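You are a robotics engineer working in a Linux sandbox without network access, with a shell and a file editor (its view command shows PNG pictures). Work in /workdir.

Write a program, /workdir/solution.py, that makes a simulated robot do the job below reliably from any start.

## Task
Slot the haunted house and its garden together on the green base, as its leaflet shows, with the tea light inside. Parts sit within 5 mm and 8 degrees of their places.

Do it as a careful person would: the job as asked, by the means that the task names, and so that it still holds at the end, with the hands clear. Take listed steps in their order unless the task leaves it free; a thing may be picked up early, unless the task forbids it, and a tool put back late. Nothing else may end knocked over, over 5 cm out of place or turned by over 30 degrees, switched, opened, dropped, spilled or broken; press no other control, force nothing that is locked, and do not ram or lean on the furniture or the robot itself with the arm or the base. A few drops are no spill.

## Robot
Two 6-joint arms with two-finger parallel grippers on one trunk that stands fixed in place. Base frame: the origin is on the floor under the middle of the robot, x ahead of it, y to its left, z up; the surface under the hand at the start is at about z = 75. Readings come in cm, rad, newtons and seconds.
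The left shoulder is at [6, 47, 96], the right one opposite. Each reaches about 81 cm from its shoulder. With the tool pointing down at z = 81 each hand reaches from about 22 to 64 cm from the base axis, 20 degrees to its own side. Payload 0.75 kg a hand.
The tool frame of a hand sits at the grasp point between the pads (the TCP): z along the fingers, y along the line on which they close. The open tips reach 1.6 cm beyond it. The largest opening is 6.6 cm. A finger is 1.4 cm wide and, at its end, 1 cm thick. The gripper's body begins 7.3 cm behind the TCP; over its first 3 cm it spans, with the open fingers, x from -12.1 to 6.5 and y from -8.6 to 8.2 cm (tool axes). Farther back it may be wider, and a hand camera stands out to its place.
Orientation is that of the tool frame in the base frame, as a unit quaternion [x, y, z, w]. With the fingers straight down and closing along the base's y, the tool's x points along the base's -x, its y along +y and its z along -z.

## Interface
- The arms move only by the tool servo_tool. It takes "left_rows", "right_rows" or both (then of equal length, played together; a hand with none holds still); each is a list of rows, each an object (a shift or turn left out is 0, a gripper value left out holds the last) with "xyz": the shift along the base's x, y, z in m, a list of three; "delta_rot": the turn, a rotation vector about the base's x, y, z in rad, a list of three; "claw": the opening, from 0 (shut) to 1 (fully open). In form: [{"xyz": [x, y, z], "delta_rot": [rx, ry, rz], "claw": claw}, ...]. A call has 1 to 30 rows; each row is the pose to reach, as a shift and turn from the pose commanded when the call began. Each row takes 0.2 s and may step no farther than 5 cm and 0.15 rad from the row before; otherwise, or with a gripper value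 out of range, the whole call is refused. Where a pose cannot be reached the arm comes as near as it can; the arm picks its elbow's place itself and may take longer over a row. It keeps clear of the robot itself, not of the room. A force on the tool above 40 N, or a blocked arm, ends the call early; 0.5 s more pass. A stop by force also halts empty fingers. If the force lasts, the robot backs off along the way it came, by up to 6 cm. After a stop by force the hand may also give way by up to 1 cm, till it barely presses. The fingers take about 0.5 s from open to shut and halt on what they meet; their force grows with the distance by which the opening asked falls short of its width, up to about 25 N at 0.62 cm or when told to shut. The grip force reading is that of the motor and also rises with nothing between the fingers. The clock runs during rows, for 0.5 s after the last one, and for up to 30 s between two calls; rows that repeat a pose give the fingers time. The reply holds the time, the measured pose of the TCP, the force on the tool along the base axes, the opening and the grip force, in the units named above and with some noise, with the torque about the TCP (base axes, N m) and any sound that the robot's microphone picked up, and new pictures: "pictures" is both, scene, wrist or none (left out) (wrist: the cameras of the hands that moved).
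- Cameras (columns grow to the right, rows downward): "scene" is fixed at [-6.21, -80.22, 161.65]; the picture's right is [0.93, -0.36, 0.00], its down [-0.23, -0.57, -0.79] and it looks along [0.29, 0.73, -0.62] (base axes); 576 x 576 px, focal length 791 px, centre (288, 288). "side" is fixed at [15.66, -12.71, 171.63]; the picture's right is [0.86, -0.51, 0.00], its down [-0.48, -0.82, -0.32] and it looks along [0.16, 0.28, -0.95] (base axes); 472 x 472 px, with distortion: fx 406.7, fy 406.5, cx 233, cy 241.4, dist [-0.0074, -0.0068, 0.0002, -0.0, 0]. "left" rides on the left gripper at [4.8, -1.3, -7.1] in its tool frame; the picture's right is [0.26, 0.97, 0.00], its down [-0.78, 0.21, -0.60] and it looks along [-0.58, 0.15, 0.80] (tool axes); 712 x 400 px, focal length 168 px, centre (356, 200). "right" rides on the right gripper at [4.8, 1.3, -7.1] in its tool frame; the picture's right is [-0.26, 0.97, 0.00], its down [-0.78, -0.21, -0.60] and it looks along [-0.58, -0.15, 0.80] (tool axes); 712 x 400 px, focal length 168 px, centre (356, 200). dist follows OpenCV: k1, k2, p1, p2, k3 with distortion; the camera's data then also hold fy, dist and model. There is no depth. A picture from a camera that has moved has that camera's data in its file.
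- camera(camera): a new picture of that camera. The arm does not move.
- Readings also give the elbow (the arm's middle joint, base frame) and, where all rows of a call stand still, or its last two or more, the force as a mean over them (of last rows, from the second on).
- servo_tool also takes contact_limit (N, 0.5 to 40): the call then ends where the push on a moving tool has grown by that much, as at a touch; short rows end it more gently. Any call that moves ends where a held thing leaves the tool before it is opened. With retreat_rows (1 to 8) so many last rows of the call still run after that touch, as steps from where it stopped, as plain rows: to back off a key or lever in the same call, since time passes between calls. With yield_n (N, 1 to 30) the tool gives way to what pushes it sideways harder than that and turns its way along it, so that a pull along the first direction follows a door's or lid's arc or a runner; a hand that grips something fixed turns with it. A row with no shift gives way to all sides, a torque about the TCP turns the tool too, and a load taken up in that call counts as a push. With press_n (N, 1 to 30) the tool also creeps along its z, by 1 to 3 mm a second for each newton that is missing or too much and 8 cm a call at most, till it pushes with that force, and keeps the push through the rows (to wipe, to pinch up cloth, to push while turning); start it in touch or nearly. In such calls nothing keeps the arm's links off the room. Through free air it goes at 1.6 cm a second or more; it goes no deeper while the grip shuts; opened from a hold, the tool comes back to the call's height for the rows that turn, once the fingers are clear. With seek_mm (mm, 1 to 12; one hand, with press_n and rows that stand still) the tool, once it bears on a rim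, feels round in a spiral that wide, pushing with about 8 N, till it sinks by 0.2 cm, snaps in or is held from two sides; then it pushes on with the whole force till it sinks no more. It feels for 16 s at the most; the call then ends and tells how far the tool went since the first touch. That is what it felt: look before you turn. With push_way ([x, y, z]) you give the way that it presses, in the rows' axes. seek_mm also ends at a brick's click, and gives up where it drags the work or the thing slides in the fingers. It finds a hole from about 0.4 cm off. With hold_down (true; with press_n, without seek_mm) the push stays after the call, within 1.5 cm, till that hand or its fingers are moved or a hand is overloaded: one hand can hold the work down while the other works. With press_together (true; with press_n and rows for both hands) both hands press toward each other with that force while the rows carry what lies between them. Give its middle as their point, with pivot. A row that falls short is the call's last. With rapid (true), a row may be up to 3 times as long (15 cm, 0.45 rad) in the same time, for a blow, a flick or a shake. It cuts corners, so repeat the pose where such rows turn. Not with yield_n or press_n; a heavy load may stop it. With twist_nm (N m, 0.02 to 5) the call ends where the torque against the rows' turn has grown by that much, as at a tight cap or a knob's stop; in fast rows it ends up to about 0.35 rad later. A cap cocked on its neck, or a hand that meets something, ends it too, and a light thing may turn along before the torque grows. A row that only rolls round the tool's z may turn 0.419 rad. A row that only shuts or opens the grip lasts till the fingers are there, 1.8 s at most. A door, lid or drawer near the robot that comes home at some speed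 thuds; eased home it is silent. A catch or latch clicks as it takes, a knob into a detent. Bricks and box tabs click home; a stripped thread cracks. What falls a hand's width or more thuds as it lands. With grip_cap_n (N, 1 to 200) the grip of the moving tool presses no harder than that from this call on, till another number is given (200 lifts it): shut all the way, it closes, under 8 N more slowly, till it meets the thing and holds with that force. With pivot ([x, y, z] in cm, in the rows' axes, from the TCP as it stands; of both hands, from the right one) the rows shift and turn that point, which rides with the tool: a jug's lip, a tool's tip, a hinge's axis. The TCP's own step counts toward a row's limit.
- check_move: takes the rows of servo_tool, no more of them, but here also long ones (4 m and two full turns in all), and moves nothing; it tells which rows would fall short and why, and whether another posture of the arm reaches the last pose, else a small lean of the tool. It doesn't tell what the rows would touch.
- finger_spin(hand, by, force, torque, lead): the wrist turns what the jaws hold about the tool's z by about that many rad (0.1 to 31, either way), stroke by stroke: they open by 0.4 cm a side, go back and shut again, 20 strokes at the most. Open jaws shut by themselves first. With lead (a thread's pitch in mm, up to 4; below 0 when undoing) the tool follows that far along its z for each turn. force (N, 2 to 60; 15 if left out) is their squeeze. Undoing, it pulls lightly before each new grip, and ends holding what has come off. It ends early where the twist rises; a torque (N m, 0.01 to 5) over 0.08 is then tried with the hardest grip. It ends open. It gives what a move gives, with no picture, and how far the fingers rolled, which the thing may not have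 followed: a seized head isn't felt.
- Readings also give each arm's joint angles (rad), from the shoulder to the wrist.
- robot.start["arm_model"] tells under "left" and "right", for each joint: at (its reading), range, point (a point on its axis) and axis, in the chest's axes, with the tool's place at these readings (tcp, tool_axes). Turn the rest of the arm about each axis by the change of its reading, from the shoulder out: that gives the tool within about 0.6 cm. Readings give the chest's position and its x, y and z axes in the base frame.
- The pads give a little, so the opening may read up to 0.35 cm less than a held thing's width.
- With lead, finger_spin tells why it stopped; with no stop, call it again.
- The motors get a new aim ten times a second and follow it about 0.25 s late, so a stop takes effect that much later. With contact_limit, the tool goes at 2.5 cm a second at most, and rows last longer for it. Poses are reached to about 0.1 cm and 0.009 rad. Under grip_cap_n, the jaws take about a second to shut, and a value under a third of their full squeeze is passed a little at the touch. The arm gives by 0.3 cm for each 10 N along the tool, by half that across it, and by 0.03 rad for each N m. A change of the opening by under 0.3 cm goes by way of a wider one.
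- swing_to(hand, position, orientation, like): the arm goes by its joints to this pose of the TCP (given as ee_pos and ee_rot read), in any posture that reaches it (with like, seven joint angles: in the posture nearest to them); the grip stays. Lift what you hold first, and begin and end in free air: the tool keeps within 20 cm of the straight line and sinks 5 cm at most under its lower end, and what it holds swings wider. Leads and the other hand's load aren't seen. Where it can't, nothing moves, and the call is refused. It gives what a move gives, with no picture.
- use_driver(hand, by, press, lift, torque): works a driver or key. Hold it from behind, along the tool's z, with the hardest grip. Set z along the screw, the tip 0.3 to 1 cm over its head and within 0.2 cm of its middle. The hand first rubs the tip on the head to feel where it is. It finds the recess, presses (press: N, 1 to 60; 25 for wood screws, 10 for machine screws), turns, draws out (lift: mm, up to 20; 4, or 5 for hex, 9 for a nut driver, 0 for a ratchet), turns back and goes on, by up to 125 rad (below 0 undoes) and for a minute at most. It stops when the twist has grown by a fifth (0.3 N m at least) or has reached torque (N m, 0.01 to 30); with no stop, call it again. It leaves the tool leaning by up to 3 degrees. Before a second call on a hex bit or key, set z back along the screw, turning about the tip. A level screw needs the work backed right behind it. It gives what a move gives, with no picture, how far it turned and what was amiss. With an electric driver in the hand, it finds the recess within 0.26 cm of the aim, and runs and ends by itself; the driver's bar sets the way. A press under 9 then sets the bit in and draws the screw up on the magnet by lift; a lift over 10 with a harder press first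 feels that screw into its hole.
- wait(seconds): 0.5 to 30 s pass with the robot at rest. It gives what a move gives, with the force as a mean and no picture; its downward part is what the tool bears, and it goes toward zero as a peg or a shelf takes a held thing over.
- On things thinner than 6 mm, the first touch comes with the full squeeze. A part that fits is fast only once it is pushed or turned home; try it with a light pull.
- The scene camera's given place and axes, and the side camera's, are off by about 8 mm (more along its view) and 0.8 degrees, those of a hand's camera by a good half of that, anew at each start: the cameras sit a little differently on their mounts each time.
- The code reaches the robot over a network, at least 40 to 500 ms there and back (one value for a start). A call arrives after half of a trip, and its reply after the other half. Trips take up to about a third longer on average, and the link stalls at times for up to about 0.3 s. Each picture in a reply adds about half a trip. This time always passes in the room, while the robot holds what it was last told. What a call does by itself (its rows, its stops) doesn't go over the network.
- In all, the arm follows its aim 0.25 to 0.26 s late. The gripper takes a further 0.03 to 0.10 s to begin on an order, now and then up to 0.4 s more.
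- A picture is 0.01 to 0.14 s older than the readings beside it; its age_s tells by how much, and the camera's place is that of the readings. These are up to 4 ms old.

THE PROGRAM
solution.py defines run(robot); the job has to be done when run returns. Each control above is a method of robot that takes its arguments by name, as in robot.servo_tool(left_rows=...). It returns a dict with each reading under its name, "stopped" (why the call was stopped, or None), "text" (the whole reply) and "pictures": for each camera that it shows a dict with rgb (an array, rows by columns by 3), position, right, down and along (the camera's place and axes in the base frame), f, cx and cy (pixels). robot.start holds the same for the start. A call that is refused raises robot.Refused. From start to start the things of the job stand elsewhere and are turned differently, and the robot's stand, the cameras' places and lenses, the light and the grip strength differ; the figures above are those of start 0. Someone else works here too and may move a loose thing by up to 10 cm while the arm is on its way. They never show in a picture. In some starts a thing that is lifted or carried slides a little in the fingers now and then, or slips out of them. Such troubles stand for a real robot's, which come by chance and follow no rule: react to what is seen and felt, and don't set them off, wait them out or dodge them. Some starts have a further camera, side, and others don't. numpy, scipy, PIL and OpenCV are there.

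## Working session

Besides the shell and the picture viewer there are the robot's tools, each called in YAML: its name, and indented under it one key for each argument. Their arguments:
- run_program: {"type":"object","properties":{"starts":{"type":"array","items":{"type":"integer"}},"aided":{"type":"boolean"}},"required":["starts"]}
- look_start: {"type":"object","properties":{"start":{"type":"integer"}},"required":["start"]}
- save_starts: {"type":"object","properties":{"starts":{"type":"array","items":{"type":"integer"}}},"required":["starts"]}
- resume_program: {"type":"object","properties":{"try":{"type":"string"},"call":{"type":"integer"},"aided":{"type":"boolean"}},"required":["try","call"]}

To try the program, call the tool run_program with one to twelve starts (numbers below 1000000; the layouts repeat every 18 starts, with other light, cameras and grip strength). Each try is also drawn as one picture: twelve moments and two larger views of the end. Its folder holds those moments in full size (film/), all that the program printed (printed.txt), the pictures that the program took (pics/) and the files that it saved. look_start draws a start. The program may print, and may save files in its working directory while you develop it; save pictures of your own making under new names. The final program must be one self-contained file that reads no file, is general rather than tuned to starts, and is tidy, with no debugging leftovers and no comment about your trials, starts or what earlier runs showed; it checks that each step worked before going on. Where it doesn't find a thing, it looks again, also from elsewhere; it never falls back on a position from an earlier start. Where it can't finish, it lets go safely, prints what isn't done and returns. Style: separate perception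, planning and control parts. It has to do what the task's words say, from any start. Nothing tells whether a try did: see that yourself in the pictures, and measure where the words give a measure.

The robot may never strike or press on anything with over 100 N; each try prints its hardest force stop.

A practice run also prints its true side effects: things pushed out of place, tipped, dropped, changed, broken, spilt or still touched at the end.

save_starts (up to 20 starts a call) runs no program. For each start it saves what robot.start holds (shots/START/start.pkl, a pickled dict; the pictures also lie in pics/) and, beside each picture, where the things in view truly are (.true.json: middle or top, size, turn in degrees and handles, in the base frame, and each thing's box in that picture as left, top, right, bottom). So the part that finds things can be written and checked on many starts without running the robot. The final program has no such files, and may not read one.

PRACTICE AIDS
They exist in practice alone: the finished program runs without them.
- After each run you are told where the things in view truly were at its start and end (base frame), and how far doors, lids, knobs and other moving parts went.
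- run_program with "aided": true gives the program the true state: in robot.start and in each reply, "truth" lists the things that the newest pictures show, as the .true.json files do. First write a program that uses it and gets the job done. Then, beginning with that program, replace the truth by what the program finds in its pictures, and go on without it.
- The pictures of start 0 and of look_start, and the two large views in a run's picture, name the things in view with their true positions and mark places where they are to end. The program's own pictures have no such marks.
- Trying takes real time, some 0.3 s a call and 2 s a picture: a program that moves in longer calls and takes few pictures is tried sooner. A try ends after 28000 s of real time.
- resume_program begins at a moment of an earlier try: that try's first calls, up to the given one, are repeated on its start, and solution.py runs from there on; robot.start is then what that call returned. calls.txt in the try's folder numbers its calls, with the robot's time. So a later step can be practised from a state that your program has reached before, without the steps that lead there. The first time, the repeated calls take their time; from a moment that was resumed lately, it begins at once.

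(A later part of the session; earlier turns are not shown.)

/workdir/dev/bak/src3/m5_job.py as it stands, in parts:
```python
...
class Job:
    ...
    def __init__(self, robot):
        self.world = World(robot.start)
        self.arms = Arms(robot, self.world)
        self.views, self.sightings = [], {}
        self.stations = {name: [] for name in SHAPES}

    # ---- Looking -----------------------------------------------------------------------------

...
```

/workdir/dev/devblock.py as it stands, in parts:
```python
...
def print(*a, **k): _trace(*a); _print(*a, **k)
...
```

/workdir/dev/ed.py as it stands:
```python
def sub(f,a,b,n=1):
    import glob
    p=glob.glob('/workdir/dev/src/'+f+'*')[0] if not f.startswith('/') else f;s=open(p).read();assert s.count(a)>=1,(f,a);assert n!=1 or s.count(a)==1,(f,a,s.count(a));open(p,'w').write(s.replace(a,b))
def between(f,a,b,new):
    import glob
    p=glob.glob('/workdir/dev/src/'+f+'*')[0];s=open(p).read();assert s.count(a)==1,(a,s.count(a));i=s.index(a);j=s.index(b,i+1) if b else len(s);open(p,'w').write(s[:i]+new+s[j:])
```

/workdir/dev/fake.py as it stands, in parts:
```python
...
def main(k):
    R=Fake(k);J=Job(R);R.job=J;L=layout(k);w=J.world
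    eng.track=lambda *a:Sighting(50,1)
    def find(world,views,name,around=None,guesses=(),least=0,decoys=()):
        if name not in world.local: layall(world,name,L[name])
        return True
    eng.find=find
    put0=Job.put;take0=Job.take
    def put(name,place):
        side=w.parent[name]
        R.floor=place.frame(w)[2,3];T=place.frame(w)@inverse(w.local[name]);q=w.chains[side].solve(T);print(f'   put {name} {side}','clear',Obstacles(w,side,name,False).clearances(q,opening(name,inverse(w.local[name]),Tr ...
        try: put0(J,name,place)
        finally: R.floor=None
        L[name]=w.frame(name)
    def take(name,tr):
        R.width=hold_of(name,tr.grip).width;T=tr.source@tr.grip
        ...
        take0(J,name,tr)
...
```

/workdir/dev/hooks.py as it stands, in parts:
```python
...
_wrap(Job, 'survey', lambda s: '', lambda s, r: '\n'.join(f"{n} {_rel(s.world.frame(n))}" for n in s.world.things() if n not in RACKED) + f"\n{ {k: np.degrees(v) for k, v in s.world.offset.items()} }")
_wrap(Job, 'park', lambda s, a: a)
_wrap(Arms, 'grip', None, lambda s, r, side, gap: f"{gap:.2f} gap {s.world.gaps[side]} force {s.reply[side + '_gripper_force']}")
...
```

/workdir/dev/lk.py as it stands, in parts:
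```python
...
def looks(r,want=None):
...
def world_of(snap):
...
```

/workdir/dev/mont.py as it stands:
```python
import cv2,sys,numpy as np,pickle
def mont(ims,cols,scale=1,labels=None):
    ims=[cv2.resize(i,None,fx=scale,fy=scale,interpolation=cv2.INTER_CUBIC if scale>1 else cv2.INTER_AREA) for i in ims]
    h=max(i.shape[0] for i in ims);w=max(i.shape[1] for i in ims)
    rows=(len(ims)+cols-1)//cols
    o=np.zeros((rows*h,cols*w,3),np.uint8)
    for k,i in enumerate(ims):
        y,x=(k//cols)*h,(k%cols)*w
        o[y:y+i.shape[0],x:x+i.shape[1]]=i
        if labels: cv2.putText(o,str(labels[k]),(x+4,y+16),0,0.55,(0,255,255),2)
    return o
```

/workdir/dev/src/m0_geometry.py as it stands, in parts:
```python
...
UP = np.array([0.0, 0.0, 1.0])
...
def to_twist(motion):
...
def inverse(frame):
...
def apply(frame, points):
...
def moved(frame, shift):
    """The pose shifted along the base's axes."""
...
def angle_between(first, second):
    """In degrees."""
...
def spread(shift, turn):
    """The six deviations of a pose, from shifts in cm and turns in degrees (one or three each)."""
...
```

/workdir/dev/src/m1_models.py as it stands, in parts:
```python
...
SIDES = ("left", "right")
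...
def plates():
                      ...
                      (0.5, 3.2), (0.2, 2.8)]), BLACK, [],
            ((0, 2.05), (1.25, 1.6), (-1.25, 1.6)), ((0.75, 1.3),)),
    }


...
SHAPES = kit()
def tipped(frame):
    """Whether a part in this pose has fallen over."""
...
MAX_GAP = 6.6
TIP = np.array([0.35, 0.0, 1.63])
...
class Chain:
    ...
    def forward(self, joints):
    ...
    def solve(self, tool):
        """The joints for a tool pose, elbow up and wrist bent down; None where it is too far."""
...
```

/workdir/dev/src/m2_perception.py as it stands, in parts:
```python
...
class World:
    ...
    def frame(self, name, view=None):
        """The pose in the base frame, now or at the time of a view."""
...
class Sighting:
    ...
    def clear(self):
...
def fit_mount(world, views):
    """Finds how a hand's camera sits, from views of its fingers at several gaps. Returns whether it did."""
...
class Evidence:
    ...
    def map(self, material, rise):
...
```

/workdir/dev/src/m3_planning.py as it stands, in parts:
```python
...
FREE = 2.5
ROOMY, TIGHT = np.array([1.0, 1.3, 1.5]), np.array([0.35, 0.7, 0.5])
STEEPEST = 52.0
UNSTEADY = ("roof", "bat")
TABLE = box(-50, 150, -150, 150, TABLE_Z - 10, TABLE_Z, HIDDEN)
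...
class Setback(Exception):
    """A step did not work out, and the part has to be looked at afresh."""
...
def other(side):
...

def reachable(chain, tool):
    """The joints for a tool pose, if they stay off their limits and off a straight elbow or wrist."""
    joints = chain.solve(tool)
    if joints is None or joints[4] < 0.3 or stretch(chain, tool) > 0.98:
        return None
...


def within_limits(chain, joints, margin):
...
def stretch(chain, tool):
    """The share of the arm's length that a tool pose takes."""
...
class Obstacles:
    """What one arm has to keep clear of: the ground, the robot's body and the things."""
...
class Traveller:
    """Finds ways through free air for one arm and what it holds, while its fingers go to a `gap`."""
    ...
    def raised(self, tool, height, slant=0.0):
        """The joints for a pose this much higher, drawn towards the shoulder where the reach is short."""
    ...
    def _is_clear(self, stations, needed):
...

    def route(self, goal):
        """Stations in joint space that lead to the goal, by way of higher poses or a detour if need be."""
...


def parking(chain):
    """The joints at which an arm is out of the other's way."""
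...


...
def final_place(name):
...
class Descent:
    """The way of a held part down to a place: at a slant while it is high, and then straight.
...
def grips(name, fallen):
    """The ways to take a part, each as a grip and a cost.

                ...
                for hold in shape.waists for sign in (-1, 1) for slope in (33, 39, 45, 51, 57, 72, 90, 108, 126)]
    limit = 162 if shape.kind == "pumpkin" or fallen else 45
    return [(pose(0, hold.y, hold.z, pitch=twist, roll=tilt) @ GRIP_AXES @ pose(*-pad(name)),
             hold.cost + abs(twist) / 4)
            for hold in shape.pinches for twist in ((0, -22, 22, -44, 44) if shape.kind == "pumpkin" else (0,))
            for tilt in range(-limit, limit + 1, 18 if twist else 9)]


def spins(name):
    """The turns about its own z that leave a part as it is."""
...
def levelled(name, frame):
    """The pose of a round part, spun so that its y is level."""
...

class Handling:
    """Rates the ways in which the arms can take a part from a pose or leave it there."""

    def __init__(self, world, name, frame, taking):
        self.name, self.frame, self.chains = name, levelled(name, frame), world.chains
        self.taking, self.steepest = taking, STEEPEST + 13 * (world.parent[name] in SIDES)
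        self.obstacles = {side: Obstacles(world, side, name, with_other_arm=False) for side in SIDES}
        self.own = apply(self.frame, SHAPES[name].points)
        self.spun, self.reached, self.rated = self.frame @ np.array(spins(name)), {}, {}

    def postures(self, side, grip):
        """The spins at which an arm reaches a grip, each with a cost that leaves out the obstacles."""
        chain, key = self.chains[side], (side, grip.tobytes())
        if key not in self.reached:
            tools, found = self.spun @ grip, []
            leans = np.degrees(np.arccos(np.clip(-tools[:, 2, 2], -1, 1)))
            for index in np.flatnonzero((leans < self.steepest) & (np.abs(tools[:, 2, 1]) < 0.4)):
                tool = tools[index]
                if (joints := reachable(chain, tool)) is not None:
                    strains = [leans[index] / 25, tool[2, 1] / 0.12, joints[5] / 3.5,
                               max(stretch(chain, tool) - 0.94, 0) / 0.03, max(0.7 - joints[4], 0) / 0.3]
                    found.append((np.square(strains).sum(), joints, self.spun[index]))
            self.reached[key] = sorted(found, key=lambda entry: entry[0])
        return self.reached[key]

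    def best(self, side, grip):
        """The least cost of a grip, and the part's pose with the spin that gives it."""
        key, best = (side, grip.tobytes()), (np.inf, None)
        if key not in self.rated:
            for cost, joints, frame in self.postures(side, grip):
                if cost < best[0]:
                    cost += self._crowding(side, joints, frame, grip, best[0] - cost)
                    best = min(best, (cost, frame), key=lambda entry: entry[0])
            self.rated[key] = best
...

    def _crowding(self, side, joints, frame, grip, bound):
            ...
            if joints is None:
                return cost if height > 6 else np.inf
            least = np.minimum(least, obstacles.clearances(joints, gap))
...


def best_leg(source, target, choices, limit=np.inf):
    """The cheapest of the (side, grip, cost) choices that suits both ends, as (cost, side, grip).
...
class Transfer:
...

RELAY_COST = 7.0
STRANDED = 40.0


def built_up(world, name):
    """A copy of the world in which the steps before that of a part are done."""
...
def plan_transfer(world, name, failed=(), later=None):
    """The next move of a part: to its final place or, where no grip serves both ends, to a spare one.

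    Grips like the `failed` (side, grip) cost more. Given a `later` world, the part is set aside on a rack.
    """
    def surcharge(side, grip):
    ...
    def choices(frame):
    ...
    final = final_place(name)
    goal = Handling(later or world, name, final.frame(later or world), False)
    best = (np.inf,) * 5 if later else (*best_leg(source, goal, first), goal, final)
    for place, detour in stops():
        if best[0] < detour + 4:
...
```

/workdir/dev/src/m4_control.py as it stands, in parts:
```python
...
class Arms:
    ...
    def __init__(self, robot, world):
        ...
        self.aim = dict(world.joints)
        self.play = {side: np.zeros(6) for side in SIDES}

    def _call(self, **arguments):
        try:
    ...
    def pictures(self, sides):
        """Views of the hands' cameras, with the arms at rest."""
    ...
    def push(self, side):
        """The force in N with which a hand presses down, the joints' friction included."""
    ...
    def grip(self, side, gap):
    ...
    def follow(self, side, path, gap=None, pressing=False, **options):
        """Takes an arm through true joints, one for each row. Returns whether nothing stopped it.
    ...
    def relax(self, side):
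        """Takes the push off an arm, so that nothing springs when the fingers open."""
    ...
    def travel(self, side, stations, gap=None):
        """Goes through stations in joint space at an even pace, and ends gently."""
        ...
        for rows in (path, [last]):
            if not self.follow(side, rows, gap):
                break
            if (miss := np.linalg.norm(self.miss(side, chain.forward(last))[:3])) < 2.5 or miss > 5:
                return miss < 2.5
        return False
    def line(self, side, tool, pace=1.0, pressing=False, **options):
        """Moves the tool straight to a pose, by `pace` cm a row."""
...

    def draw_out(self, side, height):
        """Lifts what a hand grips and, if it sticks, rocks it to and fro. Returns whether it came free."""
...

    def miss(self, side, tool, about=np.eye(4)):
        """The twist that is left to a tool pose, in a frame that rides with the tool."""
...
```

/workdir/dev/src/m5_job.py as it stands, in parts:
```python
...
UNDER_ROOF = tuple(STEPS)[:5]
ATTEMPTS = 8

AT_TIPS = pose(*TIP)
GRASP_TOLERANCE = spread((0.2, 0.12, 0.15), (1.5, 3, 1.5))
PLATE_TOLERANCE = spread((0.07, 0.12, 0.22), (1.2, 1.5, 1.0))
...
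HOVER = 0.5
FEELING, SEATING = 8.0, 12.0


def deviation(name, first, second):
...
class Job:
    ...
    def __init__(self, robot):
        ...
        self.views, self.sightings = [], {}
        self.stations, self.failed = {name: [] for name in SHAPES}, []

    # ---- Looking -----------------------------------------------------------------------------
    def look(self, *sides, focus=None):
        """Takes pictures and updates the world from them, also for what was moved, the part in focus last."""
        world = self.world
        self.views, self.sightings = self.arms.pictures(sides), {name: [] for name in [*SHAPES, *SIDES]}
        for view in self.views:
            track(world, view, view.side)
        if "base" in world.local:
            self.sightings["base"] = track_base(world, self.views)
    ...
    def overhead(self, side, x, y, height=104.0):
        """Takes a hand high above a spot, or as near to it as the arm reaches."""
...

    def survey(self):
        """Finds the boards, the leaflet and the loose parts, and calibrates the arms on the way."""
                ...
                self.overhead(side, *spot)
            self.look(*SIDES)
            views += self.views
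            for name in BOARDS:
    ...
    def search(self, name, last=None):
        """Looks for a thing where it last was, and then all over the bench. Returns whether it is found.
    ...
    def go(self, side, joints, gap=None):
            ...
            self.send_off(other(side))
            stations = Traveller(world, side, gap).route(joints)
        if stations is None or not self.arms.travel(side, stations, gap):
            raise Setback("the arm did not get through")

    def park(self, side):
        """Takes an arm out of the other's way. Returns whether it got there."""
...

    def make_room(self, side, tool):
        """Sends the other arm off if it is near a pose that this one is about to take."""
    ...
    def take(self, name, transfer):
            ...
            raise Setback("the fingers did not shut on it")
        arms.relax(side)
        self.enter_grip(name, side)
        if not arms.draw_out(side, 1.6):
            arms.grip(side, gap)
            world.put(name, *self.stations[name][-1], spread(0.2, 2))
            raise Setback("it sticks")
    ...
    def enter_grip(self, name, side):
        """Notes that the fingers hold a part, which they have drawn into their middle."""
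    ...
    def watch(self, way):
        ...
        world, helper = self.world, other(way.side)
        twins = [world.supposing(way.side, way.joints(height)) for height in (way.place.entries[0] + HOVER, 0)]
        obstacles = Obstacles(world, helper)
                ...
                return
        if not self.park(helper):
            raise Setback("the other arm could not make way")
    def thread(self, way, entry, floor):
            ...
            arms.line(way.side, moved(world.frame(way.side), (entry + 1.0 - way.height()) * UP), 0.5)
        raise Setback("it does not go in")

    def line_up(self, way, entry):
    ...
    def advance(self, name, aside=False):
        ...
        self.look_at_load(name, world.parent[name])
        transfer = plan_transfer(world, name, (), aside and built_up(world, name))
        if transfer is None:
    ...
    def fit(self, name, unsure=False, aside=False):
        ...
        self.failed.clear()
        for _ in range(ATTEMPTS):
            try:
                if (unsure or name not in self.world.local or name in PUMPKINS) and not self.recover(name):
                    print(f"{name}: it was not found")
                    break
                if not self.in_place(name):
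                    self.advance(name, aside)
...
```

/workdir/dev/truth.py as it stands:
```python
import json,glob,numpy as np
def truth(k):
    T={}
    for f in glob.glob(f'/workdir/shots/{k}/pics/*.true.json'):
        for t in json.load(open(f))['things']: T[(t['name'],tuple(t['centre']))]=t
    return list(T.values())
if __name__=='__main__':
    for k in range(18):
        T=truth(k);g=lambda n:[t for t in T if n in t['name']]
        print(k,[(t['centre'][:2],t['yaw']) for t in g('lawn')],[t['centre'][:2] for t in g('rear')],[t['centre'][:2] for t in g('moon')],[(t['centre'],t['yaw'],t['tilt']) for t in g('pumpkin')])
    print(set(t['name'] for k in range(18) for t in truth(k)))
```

```bash
cd /workdir && sed -n '22,70p;117,160p' runs/025_start70/trace.txt | cut -c1-200; cat dev/lk.py | head -60
```

```text
[19 102s]    find first pumpkin 2 True None [ 32.36 -17.89  75.93] [-1.35  0.11 -7.6 ] tilt 1 2.7s
[19 102s] search ('second pumpkin', array([34.31, -9.92, 76.81]))
[21 109s]    look r: base (265, 0.8) 
[23 115s]    look r: base (429, 0.89) 
[23 115s]    find second pumpkin 2 True None [34.29 -9.98 75.84] [-0.07  0.38 -3.51] tilt 0 3.1s
[23 115s]   survey -> base [43.59  8.99 76.5 ] [0.04 0.02 1.1 ]
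wall rack [46.86 34.54 76.45] [0.12 0.09 0.07]
garden rack [ 49.58 -14.05  76.48] [0.03 0.06 0.2 ]
leaflet [66.15 10.3  74.8 ] [-0.12  1.73 -0.02]
roof [59.43 15.06 79.94] [ -0.03   0.   -89.83]
tea light [61.49  4.72 75.03] [-0.04 -0.05 -6.59]
first pumpkin [ 32.39 -17.82  75.81] [-0.61 -0.05 -7.83]
second pumpkin [34.29 -9.98 75.84] [-0.07  0.38 -3.51]
{'left': array([ 0.66,  0.53, -0.96, -1.91,  1.12,  0.01]), 'right': array([ 1.91,  0.21, -0.06, -4.92, -0.81, -3.16])}
[23 115s] ===== tea light 
tea light: no grip was found for it
[23 115s] search ('tea light', array([61.49,  4.72, 76.93]))
[25 128s]    look l: base (52, 0.85) 
[25 128s] park right
[29 139s]    look l: base (75, 0.92) 
[29 139s]    find tea light 2 True None [61.56  4.73 75.  ] [-0.   -0.02 -4.22] tilt 0 3.1s
tea light: no grip was found for it
[29 139s] search ('tea light', array([61.56,  4.73, 76.9 ]))
[31 146s]    look l: base (77, 0.92) 
[33 151s]    look l: base (212, 0.69) 
[33 151s]    find tea light 2 True None [61.53  4.72 75.04] [-0.03 -0.06  0.2 ] tilt 0 2.8s
[33 151s] take tea light left lean 45 pinch [ 0.   -0.35  2.3 ] at [61.53  4.72 75.04] tilt 0 -> base True
[35 160s]    look l: base (0, 0.0) F (80, 0.83)  in base [17.85 -4.67 -1.46] [-0.04 -0.1  -0.73] 
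[36 162s]     settle 1 calls -> 0.5 [ 0.05 -0.12  0.09] [ 0.05 -0.13 -0.38]
[37 164s]     line True asked [-0.01 -0.12 -2.21] got [ 0.02 -0.11 -2.04] force [-2.7, 3.2, 2.3] gap 2.58
[38 165s]    look l: base (0, 0.0) F (76, 0.67)  in base [17.96 -4.52 -1.42] [-0.05 -0.11 -1.48] 
[38 165s]     settle 0 calls -> 0.8 [ 0.03 -0.1   0.05] [ 0.03 -0.    0.4 ]
[39 167s]   grip -> 0.00 gap 0.71 force 33.6
[41 170s]     line True asked [0.  0.  1.6] got [-0.15  0.13  0.64] force [4.2, -5.2, -4.7] gap 0.71
[43 172s]    look l: base (0, 0.0) F (49, 0.55)  in base [17.69 -4.17  2.13] [ 1.63 -0.55 -0.8 ] tip [ 0.47 -0.13  2.29] lean 44 True 
[43 172s] put tea light left base True [ 3.   0.  -0.4]
[46 184s]    look r: base (425, 0.82) F (37, 0.86) | l: base (420, 0.82) F (57, 0.72)  in base [ 3.16 -0.2   4.35] [ -2.09   1.91 -76.51] tip [ 0.54 -0.14  2.3 ] lean 45 True 
[47 188s]     settle 1 calls -> 0.9 [ 0.01  0.05 -0.07] [-0.27  0.09  0.28]
[48 189s]    look l: base (498, 0.8) F (71, 0.6)  in base [ 3.16 -0.11  0.57] [ -0.77  -2.04 -75.21] tip [ 0.52 -0.14  2.32] lean 44 True 
[48 189s]     settle 0 calls -> 0.6 [-0.02  0.   -0.07] [-0.22  1.55  0.22]
[49 192s]     dip True asked 0.67 got [-0.23  0.12 -0.6 ] force [0.4, 0.6, 1.4]
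[49 192s]     settle 0 calls -> 0.5 [ 0.    0.06 -0.  ] [-0.15  1.61  0.15]
[49 192s]   enter -> tea light e 0.4 aside 0 h 0.37 off [0.05 0.09] F 1.4
[53 196s]   lower tea light floor None force 8.0: 0.05(3) -0.02(8) -0.02(9) -0.00(12)
[54 196s]    look r: base (427, 0.85) F (25, 0.76) | l: base (510, 0.79) F (50, 0.68)  in base [ 3.07 -0.13 -0.37] [ -0.53  -0.16 -74.54] tip [ 0.54 -0.15  2.31] lean 46 True 
[54 196s]   sits -> True h 0.03 [0.14 0.52] [0.15 0.03 0.03]
[56 201s]   grip -> 1.90 gap 1.94 force 0.1
[58 204s]    look r: base (481, 0.85) F (40, 0.86) | l: base (439, 0.79) F (53, 0.73)  in base [ 3.09 -0.09 -0.37] [  0.04  -0.52 -77.12] 
[58 204s] ===== door wall 
[119 320s] ===== first side wall 
[119 320s] take first side wall left lean 0 pinch [0.  0.  4.7] at [48.98 34.45 75.4 ] tilt 0 -> base True
[121 327s]    look l: base (19, 0.73) F (119, 0.87)  in base [ 5.74 25.55 -1.03] [ 0.12 -0.07 -0.9 ] 
[122 330s]     settle 1 calls -> 0.6 [ 0.02  0.14 -0.12] [-0.16  0.04  0.03]
[123 332s]     line True asked [ 0.13  0.02 -2.39] got [ 0.16  0.11 -2.37] force [-0.4, 0.8, 1.6] gap 1.88
[123 332s]     settle 0 calls -> 0.5 [-0.09 -0.03  0.02] [ 0.08 -0.33  0.14]
[124 333s]   grip -> 0.00 gap 0.19 force 32.7
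[126 336s]     line True asked [0.  0.  1.6] got [ 0.   -0.05  1.61] force [0.3, -0.3, -2.8] gap 0.19
[128 338s]    look l: base (4, 0.89) F (107, 0.79)  in base [ 5.89 25.39  2.61] [-0.22 -0.57 -0.99] tip [-0.01  0.09  4.54] lean 0 True 
[128 338s] put first side wall left base True [ 3. -4.  0.]
first side wall: the place is out of reach
[130 344s]    look l: base (392, 0.8) F (112, 0.84)  in base [-0.74  0.43 13.34] [ 2.45 -1.4  90.24] tip [-0.01  0.09  4.54] lean 0 True 
[130 344s] put first side wall left base True [ 3. -4.  0.]
first side wall: the place is out of reach
[132 348s]    look l: base (385, 0.82) F (112, 0.83)  in base [-1.    0.38 13.72] [-0.21 -0.14 90.13] tip [-0.01  0.09  4.54] lean 0 True 
[132 348s] put first side wall left base True [ 3. -4.  0.]
first side wall: the place is out of reach
[134 351s]    look l: base (372, 0.83) F (113, 0.84)  in base [-1.08  0.43 13.97] [ 0.11 -0.09 89.79] tip [-0.01  0.09  4.54] lean 0 True 
[134 351s] put first side wall left base True [ 3. -4.  0.]
first side wall: the place is out of reach
[136 355s]    look l: base (370, 0.83) F (112, 0.82)  in base [-1.12  0.27 13.99] [-0.09  0.12 90.28] tip [-0.01  0.09  4.53] lean 0 True 
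[136 355s] put first side wall left base True [ 3. -4.  0.]
first side wall: the place is out of reach
[138 358s]    look l: base (385, 0.83) F (114, 0.83)  in base [-1.2   0.45 13.65] [ 0.17  0.1  89.69] tip [-0.01  0.09  4.53] lean 0 True 
[138 358s] put first side wall left base True [ 3. -4.  0.]
[143 378s]    look r: base (187, 0.73) F (91, 0.91) | l: base (374, 0.83) F (117, 0.83)  in base [-1.11  0.32 13.88] [-0.06 -0.07 90.16] tip [-0.01  0.08  4.53] lean 0 True 
[143 378s]     line False asked [ 4.18 -4.24 -0.  ] got [0. 0. 0.] force [-2.7, 3.4, -0.4] gap 0.19
[143 378s]     line False asked [ 4.18 -4.24 -0.  ] got [0. 0. 0.] force [-2.7, 3.4, -0.4] gap 0.19
[143 378s]     settle 0 calls -> 20.7 [-4.34 -4.07  0.  ] [ 0.08  0.01 -0.16]
[147 387s]     settle 4 calls -> 0.7 [ 0.05  0.05 -0.04] [0.46 0.02 0.06]
[148 388s]    look l: base (375, 0.85) F (117, 0.81)  in base [ 3.23 -4.07  7.33] [-0.89 -0.38 89.99] tip [-0.01  0.09  4.52] lean 0 True 
[149 390s]     settle 1 calls -> 0.3 [ 0.02  0.02 -0.01] [ 0.15 -0.03 -0.18]
[150 391s]     dip True asked 0.61 got [-0.05 -0.   -0.74] force [-3.5, 4.7, -0.3]
[150 391s]     settle 0 calls -> 0.9 [0.11 0.03 0.  ] [ 0.09 -0.13 -0.17]
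[150 391s]   enter -> first side wall e 6.85 aside 0 h 6.62 off [ 0.08 -0.  ] F -0.3
[154 396s]   lower first side wall floor 4.75 force 8.0: 5.87(-0) 5.47(-1) 5.20(-0) 4.66(-0)
[155 397s]    look r: base (175, 0.7) F (83, 0.84) | l: base (420, 0.86) F (111, 0.79)  in base [ 2.93 -4.08  4.76] [-0.07  0.01 90.08] tip [-0.01  0.09  4.5 ] lean 0 True 
[160 404s]     settle 5 calls -> 1.4 [0.09 0.05 0.04] [ 0.3   0.09 -0.03]
[161 406s]     dip True asked 0.56 got [-0.21  0.16 -0.99] force [0.1, -1.0, 0.6]
[161 406s]   enter -> first side wall e 3.75 aside 0 h 3.22 off [-0.02 -0.13] F 0.6
[171 417s]   lower first side wall floor None force 8.0: 3.01(1) 2.26(1) 1.94(0) 1.61(1) 0.98(1) 0.50(1) 0.41(2) -0.06(2) -0.06(8) -0.10(13)
[172 418s]    look r: base (157, 0.73) F (90, 0.81) | l: base (424, 0.86) F (110, 0.68)  in base [ 2.94 -4.06  0.03] [-0.26 -0.18 89.96] tip [-0.01  0.08  4.49] lean 0 True 
[172 418s]   sits -> True h 0.03 [0.1  0.29] [-0.06  0.06  0.03]
[174 422s]   grip -> 1.10 gap 1.07 force 0.1
import sys;sys.path.insert(0,'dev')
import eng
from eng import *
model=pickle.load(open('/workdir/dev/model.pkl','rb'))
CH={a:Chain(model[a],np.array([0,0,96.])) for a in SIDES}
def rundir(r):
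    a,_,b=str(r).partition('.');return glob.glob(f'/workdir/runs/{int(a):03d}_start{b or "*"}')[0]
def log(r): return {e['n']:e for e in pickle.load(open(rundir(r)+'/log.pkl','rb'))}
def looks(r,want=None):
    with open(rundir(r)+'/looks.pkl','rb') as f:
        while True:
            try: L=pickle.load(f)
            except EOFError: return
            if want is None or L['n'] in want: yield L
def world_of(snap):
    w=World.__new__(World);w.__dict__.update({k:copy.copy(v) for k,v in snap.items()});w.chains=CH;return w
def views_of(L,w):
    g=dict(w.gain);out=[]
    for s,png in L['views']:
        v=View(w,s);v.rgb=cv2.imdecode(png,1).astype(np.float32)*g.get(s,np.float32(1));v.blur=blur_of(v.rgb);out.append(v)
    return out
def rel(T): return f"{T[:3,3]} {np.degrees(to_twist(T)[3:])}"
def crop_at(w,v,name,hw=110,hh=75):
    c=v.project(apply(inverse(w.frame(eye(v.side),v))@w.frame(name,v),SHAPES[name].centre))
    x=int(np.clip(c[0],hw,712-hw));y=int(np.clip(c[1],hh,400-hh));return (x-hw,y-hh,x+hw,y+hh)
if __name__=='__main__':
    # lk.py run n,n,n cols mode(full|crop|raw|both) [scale]
    ims=[];lab=[];mode=sys.argv[4];sc=int(sys.argv[5]) if len(sys.argv)>5 else (1 if mode=='full' else 3)
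    want=sys.argv[2].split(',')
    for L in looks(sys.argv[1],[int(x.rstrip('lr')) for x in want]):
        w=world_of(L['after'])
        for v in views_of(L,w):
            if not (str(L['n']) in want or f"{L['n']}{v.side[0]}" in want): continue
            f=L['focus'] if L['focus'] in w.local else 'base'
            c=None if mode=='full' else crop_at(w,v,f,330//sc,225//sc)
            if mode in('raw','both'): ims.append(overlay(w,v,[],sc,c));lab.append(f"{L['n']}{v.side[0]}")
            if mode!='raw': ims.append(overlay(w,v,w.things()+[v.side],sc,c));lab.append(f"{L['n']}{v.side[0]}")
    cv2.imwrite('/workdir/dev/a.png',mont(ims,int(sys.argv[3]),1,lab))
```

```bash
cd /workdir && for d in runs/015_* runs/016_* runs/025_*; do echo "$(basename $d): $(grep -E '^[a-z ]+: ' $d/trace.txt | grep -vE '^(wall rack|garden rack|tea light \[)' | sort | uniq -c | sed 's/^ *//' | tr '\n' ';' | cut -c1-330)"; done
```

```text
015_start39: 1 rear wall: it does not show in its place;1 rear wall: it was not found;1 second side wall: it does not show in its place;1 second side wall: it was not found;
015_start40: 
015_start41: 1 ghost: it does not go in;
015_start44: 1 first pumpkin: it was not found;
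015_start45: 1 rear wall: it does not show in its place;1 rear wall: it was not found;
015_start46: 1 rear wall: it does not show in its place;1 rear wall: it was not found;1 second side wall: it does not show in its place;1 second side wall: it was not found;2 tea light: the fingers did not get round it;
015_start47: 
015_start49: 
015_start50: 
015_start53: 1 tea light: it is not where it was;
015_start55: 
015_start60: 
016_start36: 1 first side wall: the other arm could not make way;1 forked tree: the fingers met something;1 tea light: the fingers did not get round it;
016_start38: 
016_start43: 
016_start48: 
016_start51: 
016_start52: 1 bat: it is not where it was;5 moon: it is not in the fingers;1 moon: no way was found to put it down;2 moon: the arm did not get through;2 tea light: no grip was found for it;
016_start54: 
016_start56: 1 roof: it is not where it was;1 roof: it was not found;1 roof: the arm did not get through;1 tea light: it lies otherwise than it did;1 tea light: the fingers did not get round it;
016_start62: 
016_start63: 
016_start68: 1 forked tree: it is not where it was;4 tea light: no grip was found for it;4 tea light: the fingers did not get round it;
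016_start78: 
025_start57: 1 first pumpkin: it was not found;1 forked tree: it lies otherwise than it did;2 ghost: the place is out of reach;2 second pumpkin: it has turned in the fingers;3 second pumpkin: no way was found to put it down;1 second pumpkin: the place is out of reach;2 tea light: it lies otherwise than it did;1 tea light: it was not found;1 
025_start58: 
025_start59: 7 bat: it does not go in;1 first fence: it has turned in the fingers;7 first pumpkin: no grip was found for it;1 roof: it is not in the fingers;8 tall tree: no grip was found for it;
025_start61: 7 forked tree: the arm did not get through;
025_start64: 1 bat: it does not show in its place;1 bat: it has turned in the fingers;
025_start65: 
025_start66: 
025_start67: 
025_start69: 
025_start70: 5 first side wall: the place is out of reach;2 tea light: no grip was found for it;
025_start71: 1 bat: it does not show in its place;1 door wall: it does not show in its place;1 door wall: it was not found;2 first fence: its place has moved;6 first fence: no way was found to put it down;1 first side wall: it does not show in its place;1 forked tree: it does not show in its place;1 forked tree: it was not found;8 ghost: no 
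025_start86: 
```

```bash
cd /workdir && cat > dev/e1.py <<'EOF'
import sys;sys.path.insert(0,'dev')
from ed import *
# 1 calibration
sub('m5','''ATTEMPTS = 8
''','''ATTEMPTS = 8
MOST_KNOCKS = 3
OUTLOOKS = {"right": ((31, -16), (46, -14), (36, -28), (36, -4)), "left": ((31, 26), (44, 24), (38, 12), (30, 40))}
''')
between('m5','    def survey(self):','            self.look(*SIDES)\n','''    def calibrate(self, side):
        """Finds how a hand's camera sits, from pictures of the fingers against one background or another."""
        for spot in OUTLOOKS[side]:
            self.overhead(side, *spot)
            views = []
            for gap in (1.5, 4.0, MAX_GAP):
                self.arms.grip(side, gap)
                views += self.arms.pictures([side])
            if fit_mount(self.world, views):
                return

    def survey(self):
        """Finds the boards, the leaflet and the loose parts, and calibrates the arms on the way."""
        world, views = self.world, []
        for side in OUTLOOKS:
            self.calibrate(side)
        for spots in zip(*OUTLOOKS.values()):
            for side, spot in zip(OUTLOOKS, spots):
                self.overhead(side, *spot)
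''')
# 2 route
between('m3','    def route(self, goal):','def parking(chain):','''    def route(self, goal, squeeze=0.0):
        """Stations in joint space that lead to the goal, by way of higher poses or a detour if need be.

        The way may pass things nearer than is usual by `squeeze`.
        """
        @functools.cache
        def tops(height):
            ends = self.start, goal
            found = [self.raised(tool, height - tool[2, 3]) if height > (tool := self.chain.forward(end))[2, 3]
                     else end for end in ends]
            usable = all(top is not None and self._is_clear([end, top], needed) for end, top in zip(ends, found))
            return found if usable else None

        needed = min(FREE - 0.5 - squeeze, min(map(self.clearance, (self.start, goal))) - 0.3 - squeeze / 3)
        draws = np.random.default_rng(0).standard_normal((16, 6)) * [0.3, 0.2, 0.3, 0.3, 0.3, 0.3]
        high = [0.5, 0, 0, 0.5, 0.5, 0.5] * (self.start + goal) + [0, -0.3, 1.7, 0, 0, 0]
        detours = [[parking(self.chain)], *([joints] for joints in high + draws
                                            if joints[4] > 0.3 and within_limits(self.chain, joints, 0.14))]
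        for between, height in itertools.product([[], *detours], (0, 92, 97, 102, 108, 114)):
            if tops(height) and self._is_clear(stations := [tops(height)[0], *between, tops(height)[1]], needed):
                return [*stations, goal]
        return None

    def any_route(self, goal):
        """The roomiest of the routes, down to a narrow one."""
        return next(filter(None, (self.route(goal, squeeze) for squeeze in (0.0, 0.5, 1.0))), None)


''')
sub('m5','stations = Traveller(world, side, gap).route(joints)\n        if stations is None or not','stations = Traveller(world, side, gap).any_route(joints)\n        if stations is None or not')
between('m5','    def park(self, side):','    def make_room','''    def park(self, side, way=Traveller.route):
        """Takes an arm out of the other's way. Returns whether it got there."""
        stations = way(Traveller(self.world, side), parking(self.world.chains[side]))
        return stations is not None and self.arms.travel(side, stations)

    def send_off(self, side):
        """Parks an arm, after the other one if that hems it in."""
        if not self.park(side):
            self.park(other(side))
            if not self.park(side, Traveller.any_route):
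                raise Setback("the arm could not make way")

''')
sub('m5','if not self.park(helper):','if not self.park(helper, Traveller.any_route):')
# 3 reach at entry height, daring grips
sub('m3','''def reachable(chain, tool):
    """The joints for a tool pose, if they stay off their limits and off a straight elbow or wrist."""
    joints = chain.solve(tool)
    if joints is None or joints[4] < 0.3 or stretch(chain, tool) > 0.98:''','''def reachable(chain, tool, longest=0.98):
    """The joints for a tool pose, if they stay off their limits and off a straight elbow or wrist."""
    joints = chain.solve(tool)
    if joints is None or joints[4] < 0.3 or stretch(chain, tool) > longest:''')
sub('m3','STEEPEST = 52.0\n','STEEP, STEEPEST = 52.0, 66.0\n')
between('m3','class Handling:','    def best(self, side, grip):','''class Handling:
    """Rates the ways in which the arms can take a part from a pose or leave it there.

    The part has to go straight up from that pose, or come straight down to it, by `rise`.
    """

    def __init__(self, world, name, frame, taking, rise=0.0):
        self.name, self.frame, self.chains = name, levelled(name, frame), world.chains
        self.taking, self.rise = taking, rise
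        self.steep = STEEPEST if world.parent[name] in SIDES else STEEP
        self.obstacles = {side: Obstacles(world, side, name, with_other_arm=False) for side in SIDES}
        self.own = apply(self.frame, SHAPES[name].points)
        self.spun, self.reached, self.rated = self.frame @ np.array(spins(name)), {}, {}

    def postures(self, side, grip):
        """The spins at which an arm reaches a grip, each with a cost that leaves out the obstacles."""
        chain, key = self.chains[side], (side, grip.tobytes())
        if key not in self.reached:
            tools, found = self.spun @ grip, []
            leans = np.degrees(np.arccos(np.clip(-tools[:, 2, 2], -1, 1)))
            for index in np.flatnonzero((leans < STEEPEST) & (np.abs(tools[:, 2, 1]) < 0.4)):
                tool, lean = tools[index], leans[index]
                if (joints := reachable(chain, tool, 0.99)) is None:
                    continue
                length = max(stretch(chain, tool), stretch(chain, moved(tool, self.rise * UP)))
                if length < 0.997:
                    excess = np.maximum([lean - self.steep, length - 0.94, length - 0.98, 0.7 - joints[4]], 0)
                    strains = [lean / 25, tool[2, 1] / 0.12, joints[5] / 3.5, *excess / [3, 0.03, 0.003, 0.3]]
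                    found.append((np.square(strains).sum(), joints, self.spun[index]))
            self.reached[key] = sorted(found, key=lambda entry: entry[0])
        return self.reached[key]

''')
sub('m3','return cost if height > 6 else np.inf','return cost if height > max(self.rise, 3.5) else np.inf')
sub('m3','goal = Handling(later or world, name, final.frame(later or world), False)','goal = Handling(later or world, name, final.frame(later or world), False, final.entries[0])')
sub('m3','''    limit = 162 if shape.kind == "pumpkin" or fallen else 45
''','''    limit = 162 if shape.kind == "pumpkin" or fallen else 63 if shape.round else 45
    twists = (0, -22, 22, -44, 44, -66, 66) if shape.kind == "pumpkin" else (0,)
''')
sub('m3','''            for hold in shape.pinches for twist in ((0, -22, 22, -44, 44) if shape.kind == "pumpkin" else (0,))
            for tilt in range(-limit, limit + 1, 18 if twist else 9)]''','''            for hold in shape.pinches for twist in twists for tilt in range(-limit, limit + 1, 18 if twist else 9)]''')
sub('m5','for height in (way.place.entries[0] + HOVER, 0)]','for height in (way.place.entries[0], 0)]')
# 4 regrip
sub('m1','((0, 2.05), (1.25, 1.6), (-1.25, 1.6))','((0, 2.05), (1.4, 1.7), (-1.4, 1.7))')
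sub('m3','''    Grips like the `failed` (side, grip) cost more. Given a `later` world, the part is set aside on a rack.
''','''    Grips like the `failed` (side, grip) cost more, and so does going on with a hold that has failed.
    Given a `later` world, the part is set aside on a rack.
''')
sub('m3','''    best = (np.inf,) * 5 if later else (*best_leg(source, goal, first), goal, final)
''','''    direct = [(side, grip, cost + (RETRY_COST * surcharge(side, grip) if holder else 0)) for side, grip, cost in first]
    best = (np.inf,) * 5 if later else (*best_leg(source, goal, direct), goal, final)
''')
EOF
python3 dev/e1.py && sed -n '/^def plan_transfer/,/^def hemmed_in/p' dev/src/m3*.py
```

```text
def plan_transfer(world, name, failed=(), later=None):
    """The next move of a part: to its final place or, where no grip serves both ends, to a spare one.

    Grips like the `failed` (side, grip) cost more, and so does going on with a hold that has failed.
    Given a `later` world, the part is set aside on a rack.
    """
    def surcharge(side, grip):
        return 3 * sum(side == hand and np.abs(to_twist(inverse(grip) @ tried) / spread(1, 12)).max() < 1
                       for hand, tried in failed)

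    def choices(frame):
        return [(side, grip, cost + surcharge(side, grip)) for side in SIDES for grip, cost in grips(name, tipped(frame))]

    def stops():
        if not later:
            yield from ((place, RELAY_COST) for place in spare_slots(world, name))
        if SHAPES[name].kind != "plate" or tipped(world.frame(name)):
            yield from ((place, RELAY_COST + 4) for place in spare_ground(world, name, BOARDS[bool(later):]))

    holder = world.parent[name] if world.parent[name] in SIDES else None
    first = [(holder, inverse(world.local[name]), 0)] if holder else choices(world.frame(name))
    source = None if holder else Handling(world, name, world.frame(name), True)
    final = final_place(name)
    goal = Handling(later or world, name, final.frame(later or world), False, final.entries[0])
    direct = [(side, grip, cost + (RETRY_COST * surcharge(side, grip) if holder else 0)) for side, grip, cost in first]
    best = (np.inf,) * 5 if later else (*best_leg(source, goal, direct), goal, final)
    for place, detour in stops():
        if best[0] < detour + 4:
            break
        stop = Handling(world, name, place.frame(world), True)
        cost, side, grip = best_leg(source, stop, first, best[0] - detour - 2)
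        if side and (holder or mismatch(SHAPES[name], stop.frame, source.frame) > 1):
            onward = Handling(later, name, place.frame(world), True) if later else stop
            second = choices(onward.frame)
            from_above = [(hand, way, price + angle_between(way[:3, 2], -UP) / 3) for hand, way, price in second]
            rest, last, _ = best_leg(onward, goal, second, best[0] - detour - cost)
            cost += detour + (rest if last else STRANDED + best_leg(onward, None, from_above)[0])
            best = min(best, (cost, side, grip, stop, place), key=lambda option: option[0])
    cost, side, grip, target, place = best
    if not np.isfinite(cost):
        return None
    local = inverse(world.frame(place.parent)) @ target.best(side, grip)[1]
    return Transfer(cost, side, grip, source and source.best(side, grip)[1], replace(place, local=local))


def hemmed_in(world, name):
```

```bash
cd /workdir && cat > dev/e2.py <<'EOF'
import sys;sys.path.insert(0,'dev')
from ed import *
between('m3','def plan_transfer(','    def choices(frame):','''def plan_transfer(world, name, failed=(), jammed=(), later=None):
    """The next move of a part: to its final place or, where no grip serves both ends, to a spare one.

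    Grips like the `failed` (side, grip) cost more, and so do the places at which the part, held as it is,
    has `jammed`. Given a `later` world, the part is set aside on a rack.
    """
    def surcharge(side, grip):
        return 3 * sum(side == hand and np.abs(to_twist(inverse(grip) @ tried) / spread(1, 12)).max() < 1
                       for hand, tried in failed)

    def toll(place):
        return JAM_COST * sum(np.linalg.norm((place.frame(world) - jam.frame(world))[:3, 3]) < 1 for jam in jammed)

''')
sub('m3','''    direct = [(side, grip, cost + (RETRY_COST * surcharge(side, grip) if holder else 0)) for side, grip, cost in first]
''','''    direct = [(side, grip, cost + toll(final)) for side, grip, cost in first]
''')
sub('m3','''            break
        stop = Handling(world, name, place.frame(world), True)
''','''            break
        stop, detour = Handling(world, name, place.frame(world), True), detour + toll(place)
''')
sub('m3','''        return [(side, grip, cost + surcharge(side, grip)) for side in SIDES for grip, cost in grips(name, tipped(frame))]
''','''        return [(side, grip, cost + surcharge(side, grip))
                for side in SIDES for grip, cost in grips(name, tipped(frame))]
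''')
sub('m3','RELAY_COST = 7.0\n','RELAY_COST = 7.0\nJAM_COST = 20.0\n')
sub('m5','''        self.stations, self.failed = {name: [] for name in SHAPES}, []
''','''        self.stations = {name: [] for name in SHAPES}
        self.failed, self.jammed = [], []
''')
sub('m5','''        raise Setback("it does not go in")
''','''        self.jammed.append(way.place)
        raise Setback("it does not go in")
''')
sub('m5','''        world = self.world
        if world.parent[name] not in SIDES:
            transfer = plan_transfer(world, name, self.failed, aside and built_up(world, name))
''','''        world = self.world
        if world.parent[name] not in SIDES:
            self.jammed.clear()
            transfer = plan_transfer(world, name, self.failed, (), aside and built_up(world, name))
''')
sub('m5','plan_transfer(world, name, (), aside and built_up(world, name))','plan_transfer(world, name, (), self.jammed, aside and built_up(world, name))')
# 5 sticking
between('m4','    def draw_out(','    def miss(','''    def draw_out(self, side, height, most):
        """Lifts what a hand grips and, if that takes more than the `most` force, rocks it to and fro.

        Returns whether it came free; if not, the hand is back where it was.
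        """
        start = self.world.frame(side)
        for aside in (0, 0.4, -0.4, 0.8, -0.8):
            self.line(side, moved(start, height * UP + aside * start[:3, 1]), 0.4, pressing=True)
            if self.push(side) > -most or self.world.frame(side)[2, 3] > start[2, 3] + 0.7 * height:
                return True
        self.line(side, start, 0.4, pressing=True)
        self.relax(side)
        return False

''')
sub('m5','''        arms.relax(side)
        self.enter_grip(name, side)
        if not arms.draw_out(side, 1.6):
''','''        arms.relax(side)
        pull = PULL_ON_BASE if world.parent[name] == "base" else PULL
        self.enter_grip(name, side)
        if not arms.draw_out(side, 1.6, pull):
''')
sub('m5','FEELING, SEATING = 8.0, 12.0\n','FEELING, SEATING = 8.0, 12.0\nPULL, PULL_ON_BASE = 9.0, 5.5\n')
sub('m4','''        self.play = {side: np.zeros(6) for side in SIDES}
''','''        self.play = {side: np.zeros(6) for side in SIDES}
        self.knocks = 0
''')
sub('m4','''            if not self.follow(side, rows, gap):
                break
''','''            if not self.follow(side, rows, gap):
                self.knocks += 1
                break
''')
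sub('m5','''        for _ in range(ATTEMPTS):
            try:
''','''        for _ in range(ATTEMPTS):
            if self.arms.knocks >= MOST_KNOCKS:
                print(f"{name}: the arms keep meeting things, so it is left")
                break
            try:
''')
EOF
python3 dev/e2.py && grep -n "later=" dev/src/*.py; cat dev/eng.py | head -30; sed -i "s/^_wrap(Job, 'park', lambda s, a: a)/_wrap(Job, 'park', lambda s, a, *b: a)\n_wrap(Job, 'calibrate', None, lambda s, r, a: f\"{a} {to_twist(inverse(CAMERA_MOUNT[a]) @ s.world.local[eye(a)])}\")/" dev/hooks.py
```

```text
dev/src/m3_planning.py:464:def plan_transfer(world, name, failed=(), jammed=(), later=None):
dev/src/m3_planning.py:519:    aside = plan_transfer(world, name, later=later)
"""import helper: builds the modules into one namespace"""
import glob,os,sys,pickle,time,json
_d=os.path.dirname(os.path.abspath(__file__))
for _f in sorted(glob.glob(_d+'/src/m*.py')): exec(compile(open(_f).read(),_f,'exec'))
sys.path.insert(0,_d)
from mont import mont
np.set_printoptions(precision=2,suppress=True,linewidth=200)
def overlay(world,view,names,scale=2,crop=None,wire=True):
    im=cv2.resize(np.ascontiguousarray(np.clip(view.rgb[...,::-1],0,255)).astype(np.uint8),None,fx=scale,fy=scale,interpolation=cv2.INTER_CUBIC)
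    for n in names:
        if n not in world.local and n not in SIDES: continue
        e=visible_edges(world,view,n)
        if not len(e.pixel): continue
        pl,ft=edge_candidates(view,e,3);m=(ft*np.exp(-.5*(pl/.55)**2)).sum(1);m=m/(m+CLUTTER)
        for p,k in zip(e.pixel,m):
            c=(0,255,0) if k>.6 else (0,255,255) if k>.3 else (0,0,255)
            x,y=((p+.5)*scale-.5);cv2.circle(im,(int(round(x*4)),int(round(y*4))),4 if scale>2 else 2,c,-1,shift=2)
    if crop: im=im[crop[1]*scale:crop[3]*scale,crop[0]*scale:crop[2]*scale]
    return np.ascontiguousarray(im)
def synth(world,view):
    px=np.stack(np.meshgrid(np.arange(712),np.arange(400)),-1).reshape(-1,2).astype(float)
    i,m,r,_=render(view,world.frame(eye(view.side),view),world.scene(view),px,1)
    return np.clip(shaded(m,r),0,255).reshape(400,712,3)[...,::-1].astype(np.uint8)
def world6(log):
    w=World({s:Chain(log[0]['arm_model'][s],np.array([0,0,96.])) for s in SIDES});w.read(log[0])
    w.offset={'left': np.array([-0.0068, -0.0053, 0.0074, 0.0222, -0.01, -0.0952]), 'right': np.array([-0.007, 0.0088, -0.0125, -0.0005, 0.0246, 0.0586])}
    for s,m in (('left',((-.56,.04,.01),(.3,-.35,.02))),('right',((-.27,.21,.34),(.31,-.49,0)))):
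        T=CAMERA_MOUNT[s].copy();T[:3,3]+=m[0];T[:3,:3]=Rotation.from_rotvec(np.radians(m[1])).as_matrix()@T[:3,:3]
        w.put(eye(s),s,T,spread(.1,.2));w.cov[w.index[s],w.index[s]]=np.eye(6)*.004**2
    w.put('base',None,pose(28.4,16.5,76.5),spread((.05,.05,.02),(.05,.05,.3)))
```

```bash
cd /workdir && cat > dev/s1.py <<'EOF'
import glob,re,numpy as np
rows=[]
for f in sorted(glob.glob('runs/01[56]_*/trace.txt')+glob.glob('runs/025_*/trace.txt')):
    cur=None;put=None
    for l in open(f):
        if '=====' in l: put=None
        m=re.search(r'\] put (.*?) (left|right) (.*?) (True|False)',l)
        if m: put=m.group(3)
        m=re.search(r'\] take (.*?) (left|right) ',l)
        if m: cur=m.group(1)
        m=re.search(r'line \w+ asked \[0\. +0\. +1\.6\] got \[(.*?)\] force \[(.*?)\]',l)
        if m: rows.append((put=='base',float(m.group(1).split()[2]),float(m.group(2).split(',')[2]),f[5:16],cur))
for b in (True,False):
    r=[x for x in rows if x[0]==b];a=np.array([x[1:3] for x in r]);print(b,len(r),np.percentile(a,[0,2,10,50,90],axis=0).T)
    for x in sorted(r,key=lambda x:x[2])[:10]: print('  ',x[1:])
EOF
python3 dev/s1.py
```

```text
True 23 [[ 0.62    0.8488  1.238   1.4     1.57  ]
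 [-6.8    -5.436  -3.66   -3.1    -2.24  ]]
   (0.62, -6.8, '025_start71', 'tall tree')
   (1.42, -3.7, '025_start65', 'tall tree')
   (1.32, -3.7, '025_start70', 'forked tree')
   (1.36, -3.5, '025_start71', 'forked tree')
   (1.35, -3.4, '025_start59', 'bat')
   (1.51, -3.4, '025_start61', 'gate')
   (1.38, -3.4, '025_start86', 'forked tree')
   (1.35, -3.3, '025_start70', 'gravestone')
   (1.64, -3.2, '025_start69', 'tall tree')
   (1.4, -3.2, '025_start86', 'gravestone')
False 217 [[ 0.13    0.6264  1.096   1.5     1.78  ]
 [-9.9    -4.604  -3.9    -3.1    -2.4   ]]
   (0.43, -9.9, '025_start71', 'gate')
   (0.13, -8.0, '025_start59', 'first pumpkin')
   (0.85, -6.3, '025_start58', 'gate')
   (0.62, -5.0, '025_start66', 'forked tree')
   (0.64, -4.7, '025_start70', 'tea light')
   (1.64, -4.4, '025_start64', 'bat')
   (1.75, -4.4, '025_start69', 'second side wall')
   (1.62, -4.3, '025_start86', 'bat')
   (0.34, -4.2, '025_start58', 'first pumpkin')
   (1.67, -4.2, '025_start70', 'second side wall')
```

```bash
cd /workdir && sed -i 's/^    eng.find=find$/    eng.find=find;eng.fit_mount=lambda *a:True/' dev/fake.py && (python3 dev/fake.py 3 16 > dev/f1.txt 2>&1 &) ; cat > dev/s2.py <<'EOF'
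import sys;sys.path.insert(0,'dev')
from lk import *
def show(r,n,name,jam=False):
    L=next(looks(r,[n]));w=world_of(L['after']);t=time.time()
    tr=plan_transfer(w,name,(),[final_place(name)] if jam else ())
    if tr is None: print(r,n,name,None,f'{time.time()-t:.1f}s');return w,None
    T=(tr.source if tr.source is not None else tr.place.frame(w))@tr.grip;T2=tr.place.frame(w)@tr.grip
    print(r,n,name,f'cost {tr.cost:.1f}',tr.side,'lean %.0f %.0f'%(angle_between(T[:3,2],-UP),angle_between(T2[:3,2],-UP)),'stretch %.3f %.3f'%(stretch(w.chains[tr.side],T),stretch(w.chains[tr.side],moved(T2,tr.place.entries[0]*UP))),apply(tr.grip,TIP),tr.place.parent,tr.place.final,tr.place.local[:3,3],f'{time.time()-t:.1f}s');return w,tr
show('25.70',23,'tea light');show('25.70',29,'tea light')
show('25.70',119,'first side wall');show('25.70',128,'first side wall')
show('25.59',295,'bat');show('25.59',362,'bat');show('25.59',362,'bat',True)
w,tr=show('25.61',323,'forked tree')
way=Descent(w,'forked tree',tr.place);t=time.time();r=Traveller(w,'left').any_route(way.top);print(r and len(r),time.time()-t)
EOF
python3 dev/s2.py
```

```text
25.70 23 tea light None 0.8s
25.70 29 tea light None 0.9s
25.70 119 first side wall cost 16.3 left lean 9 9 stretch 0.732 0.962 [0.  0.  4.7] base True [ 3. -4.  0.] 0.4s
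25.70 128 first side wall cost 18.0 left lean 0 0 stretch 0.971 0.990 [-0.01  0.09  4.54] base True [ 3. -4.  0.] 0.0s
25.59 295 bat cost 3.7 left lean 9 9 stretch 0.919 0.880 [0.  1.4 1.7] roof True [0.   0.   0.41] 0.9s
25.59 362 bat cost 15.7 left lean 10 10 stretch 0.873 0.881 [-0.   -0.83  1.12] roof True [0.   0.   0.41] 0.3s
25.59 362 bat cost 21.8 left lean 10 10 stretch 0.625 0.626 [-0.   -0.83  1.12] base False [-7.4  7.8 -1. ] 1.7s
25.61 323 forked tree cost 1.7 left lean 6 6 stretch 0.699 0.701 [-0.01  0.1   3.45] base True [ 4.3 10.   0. ] 0.1s
3 3.6251118183135986
```

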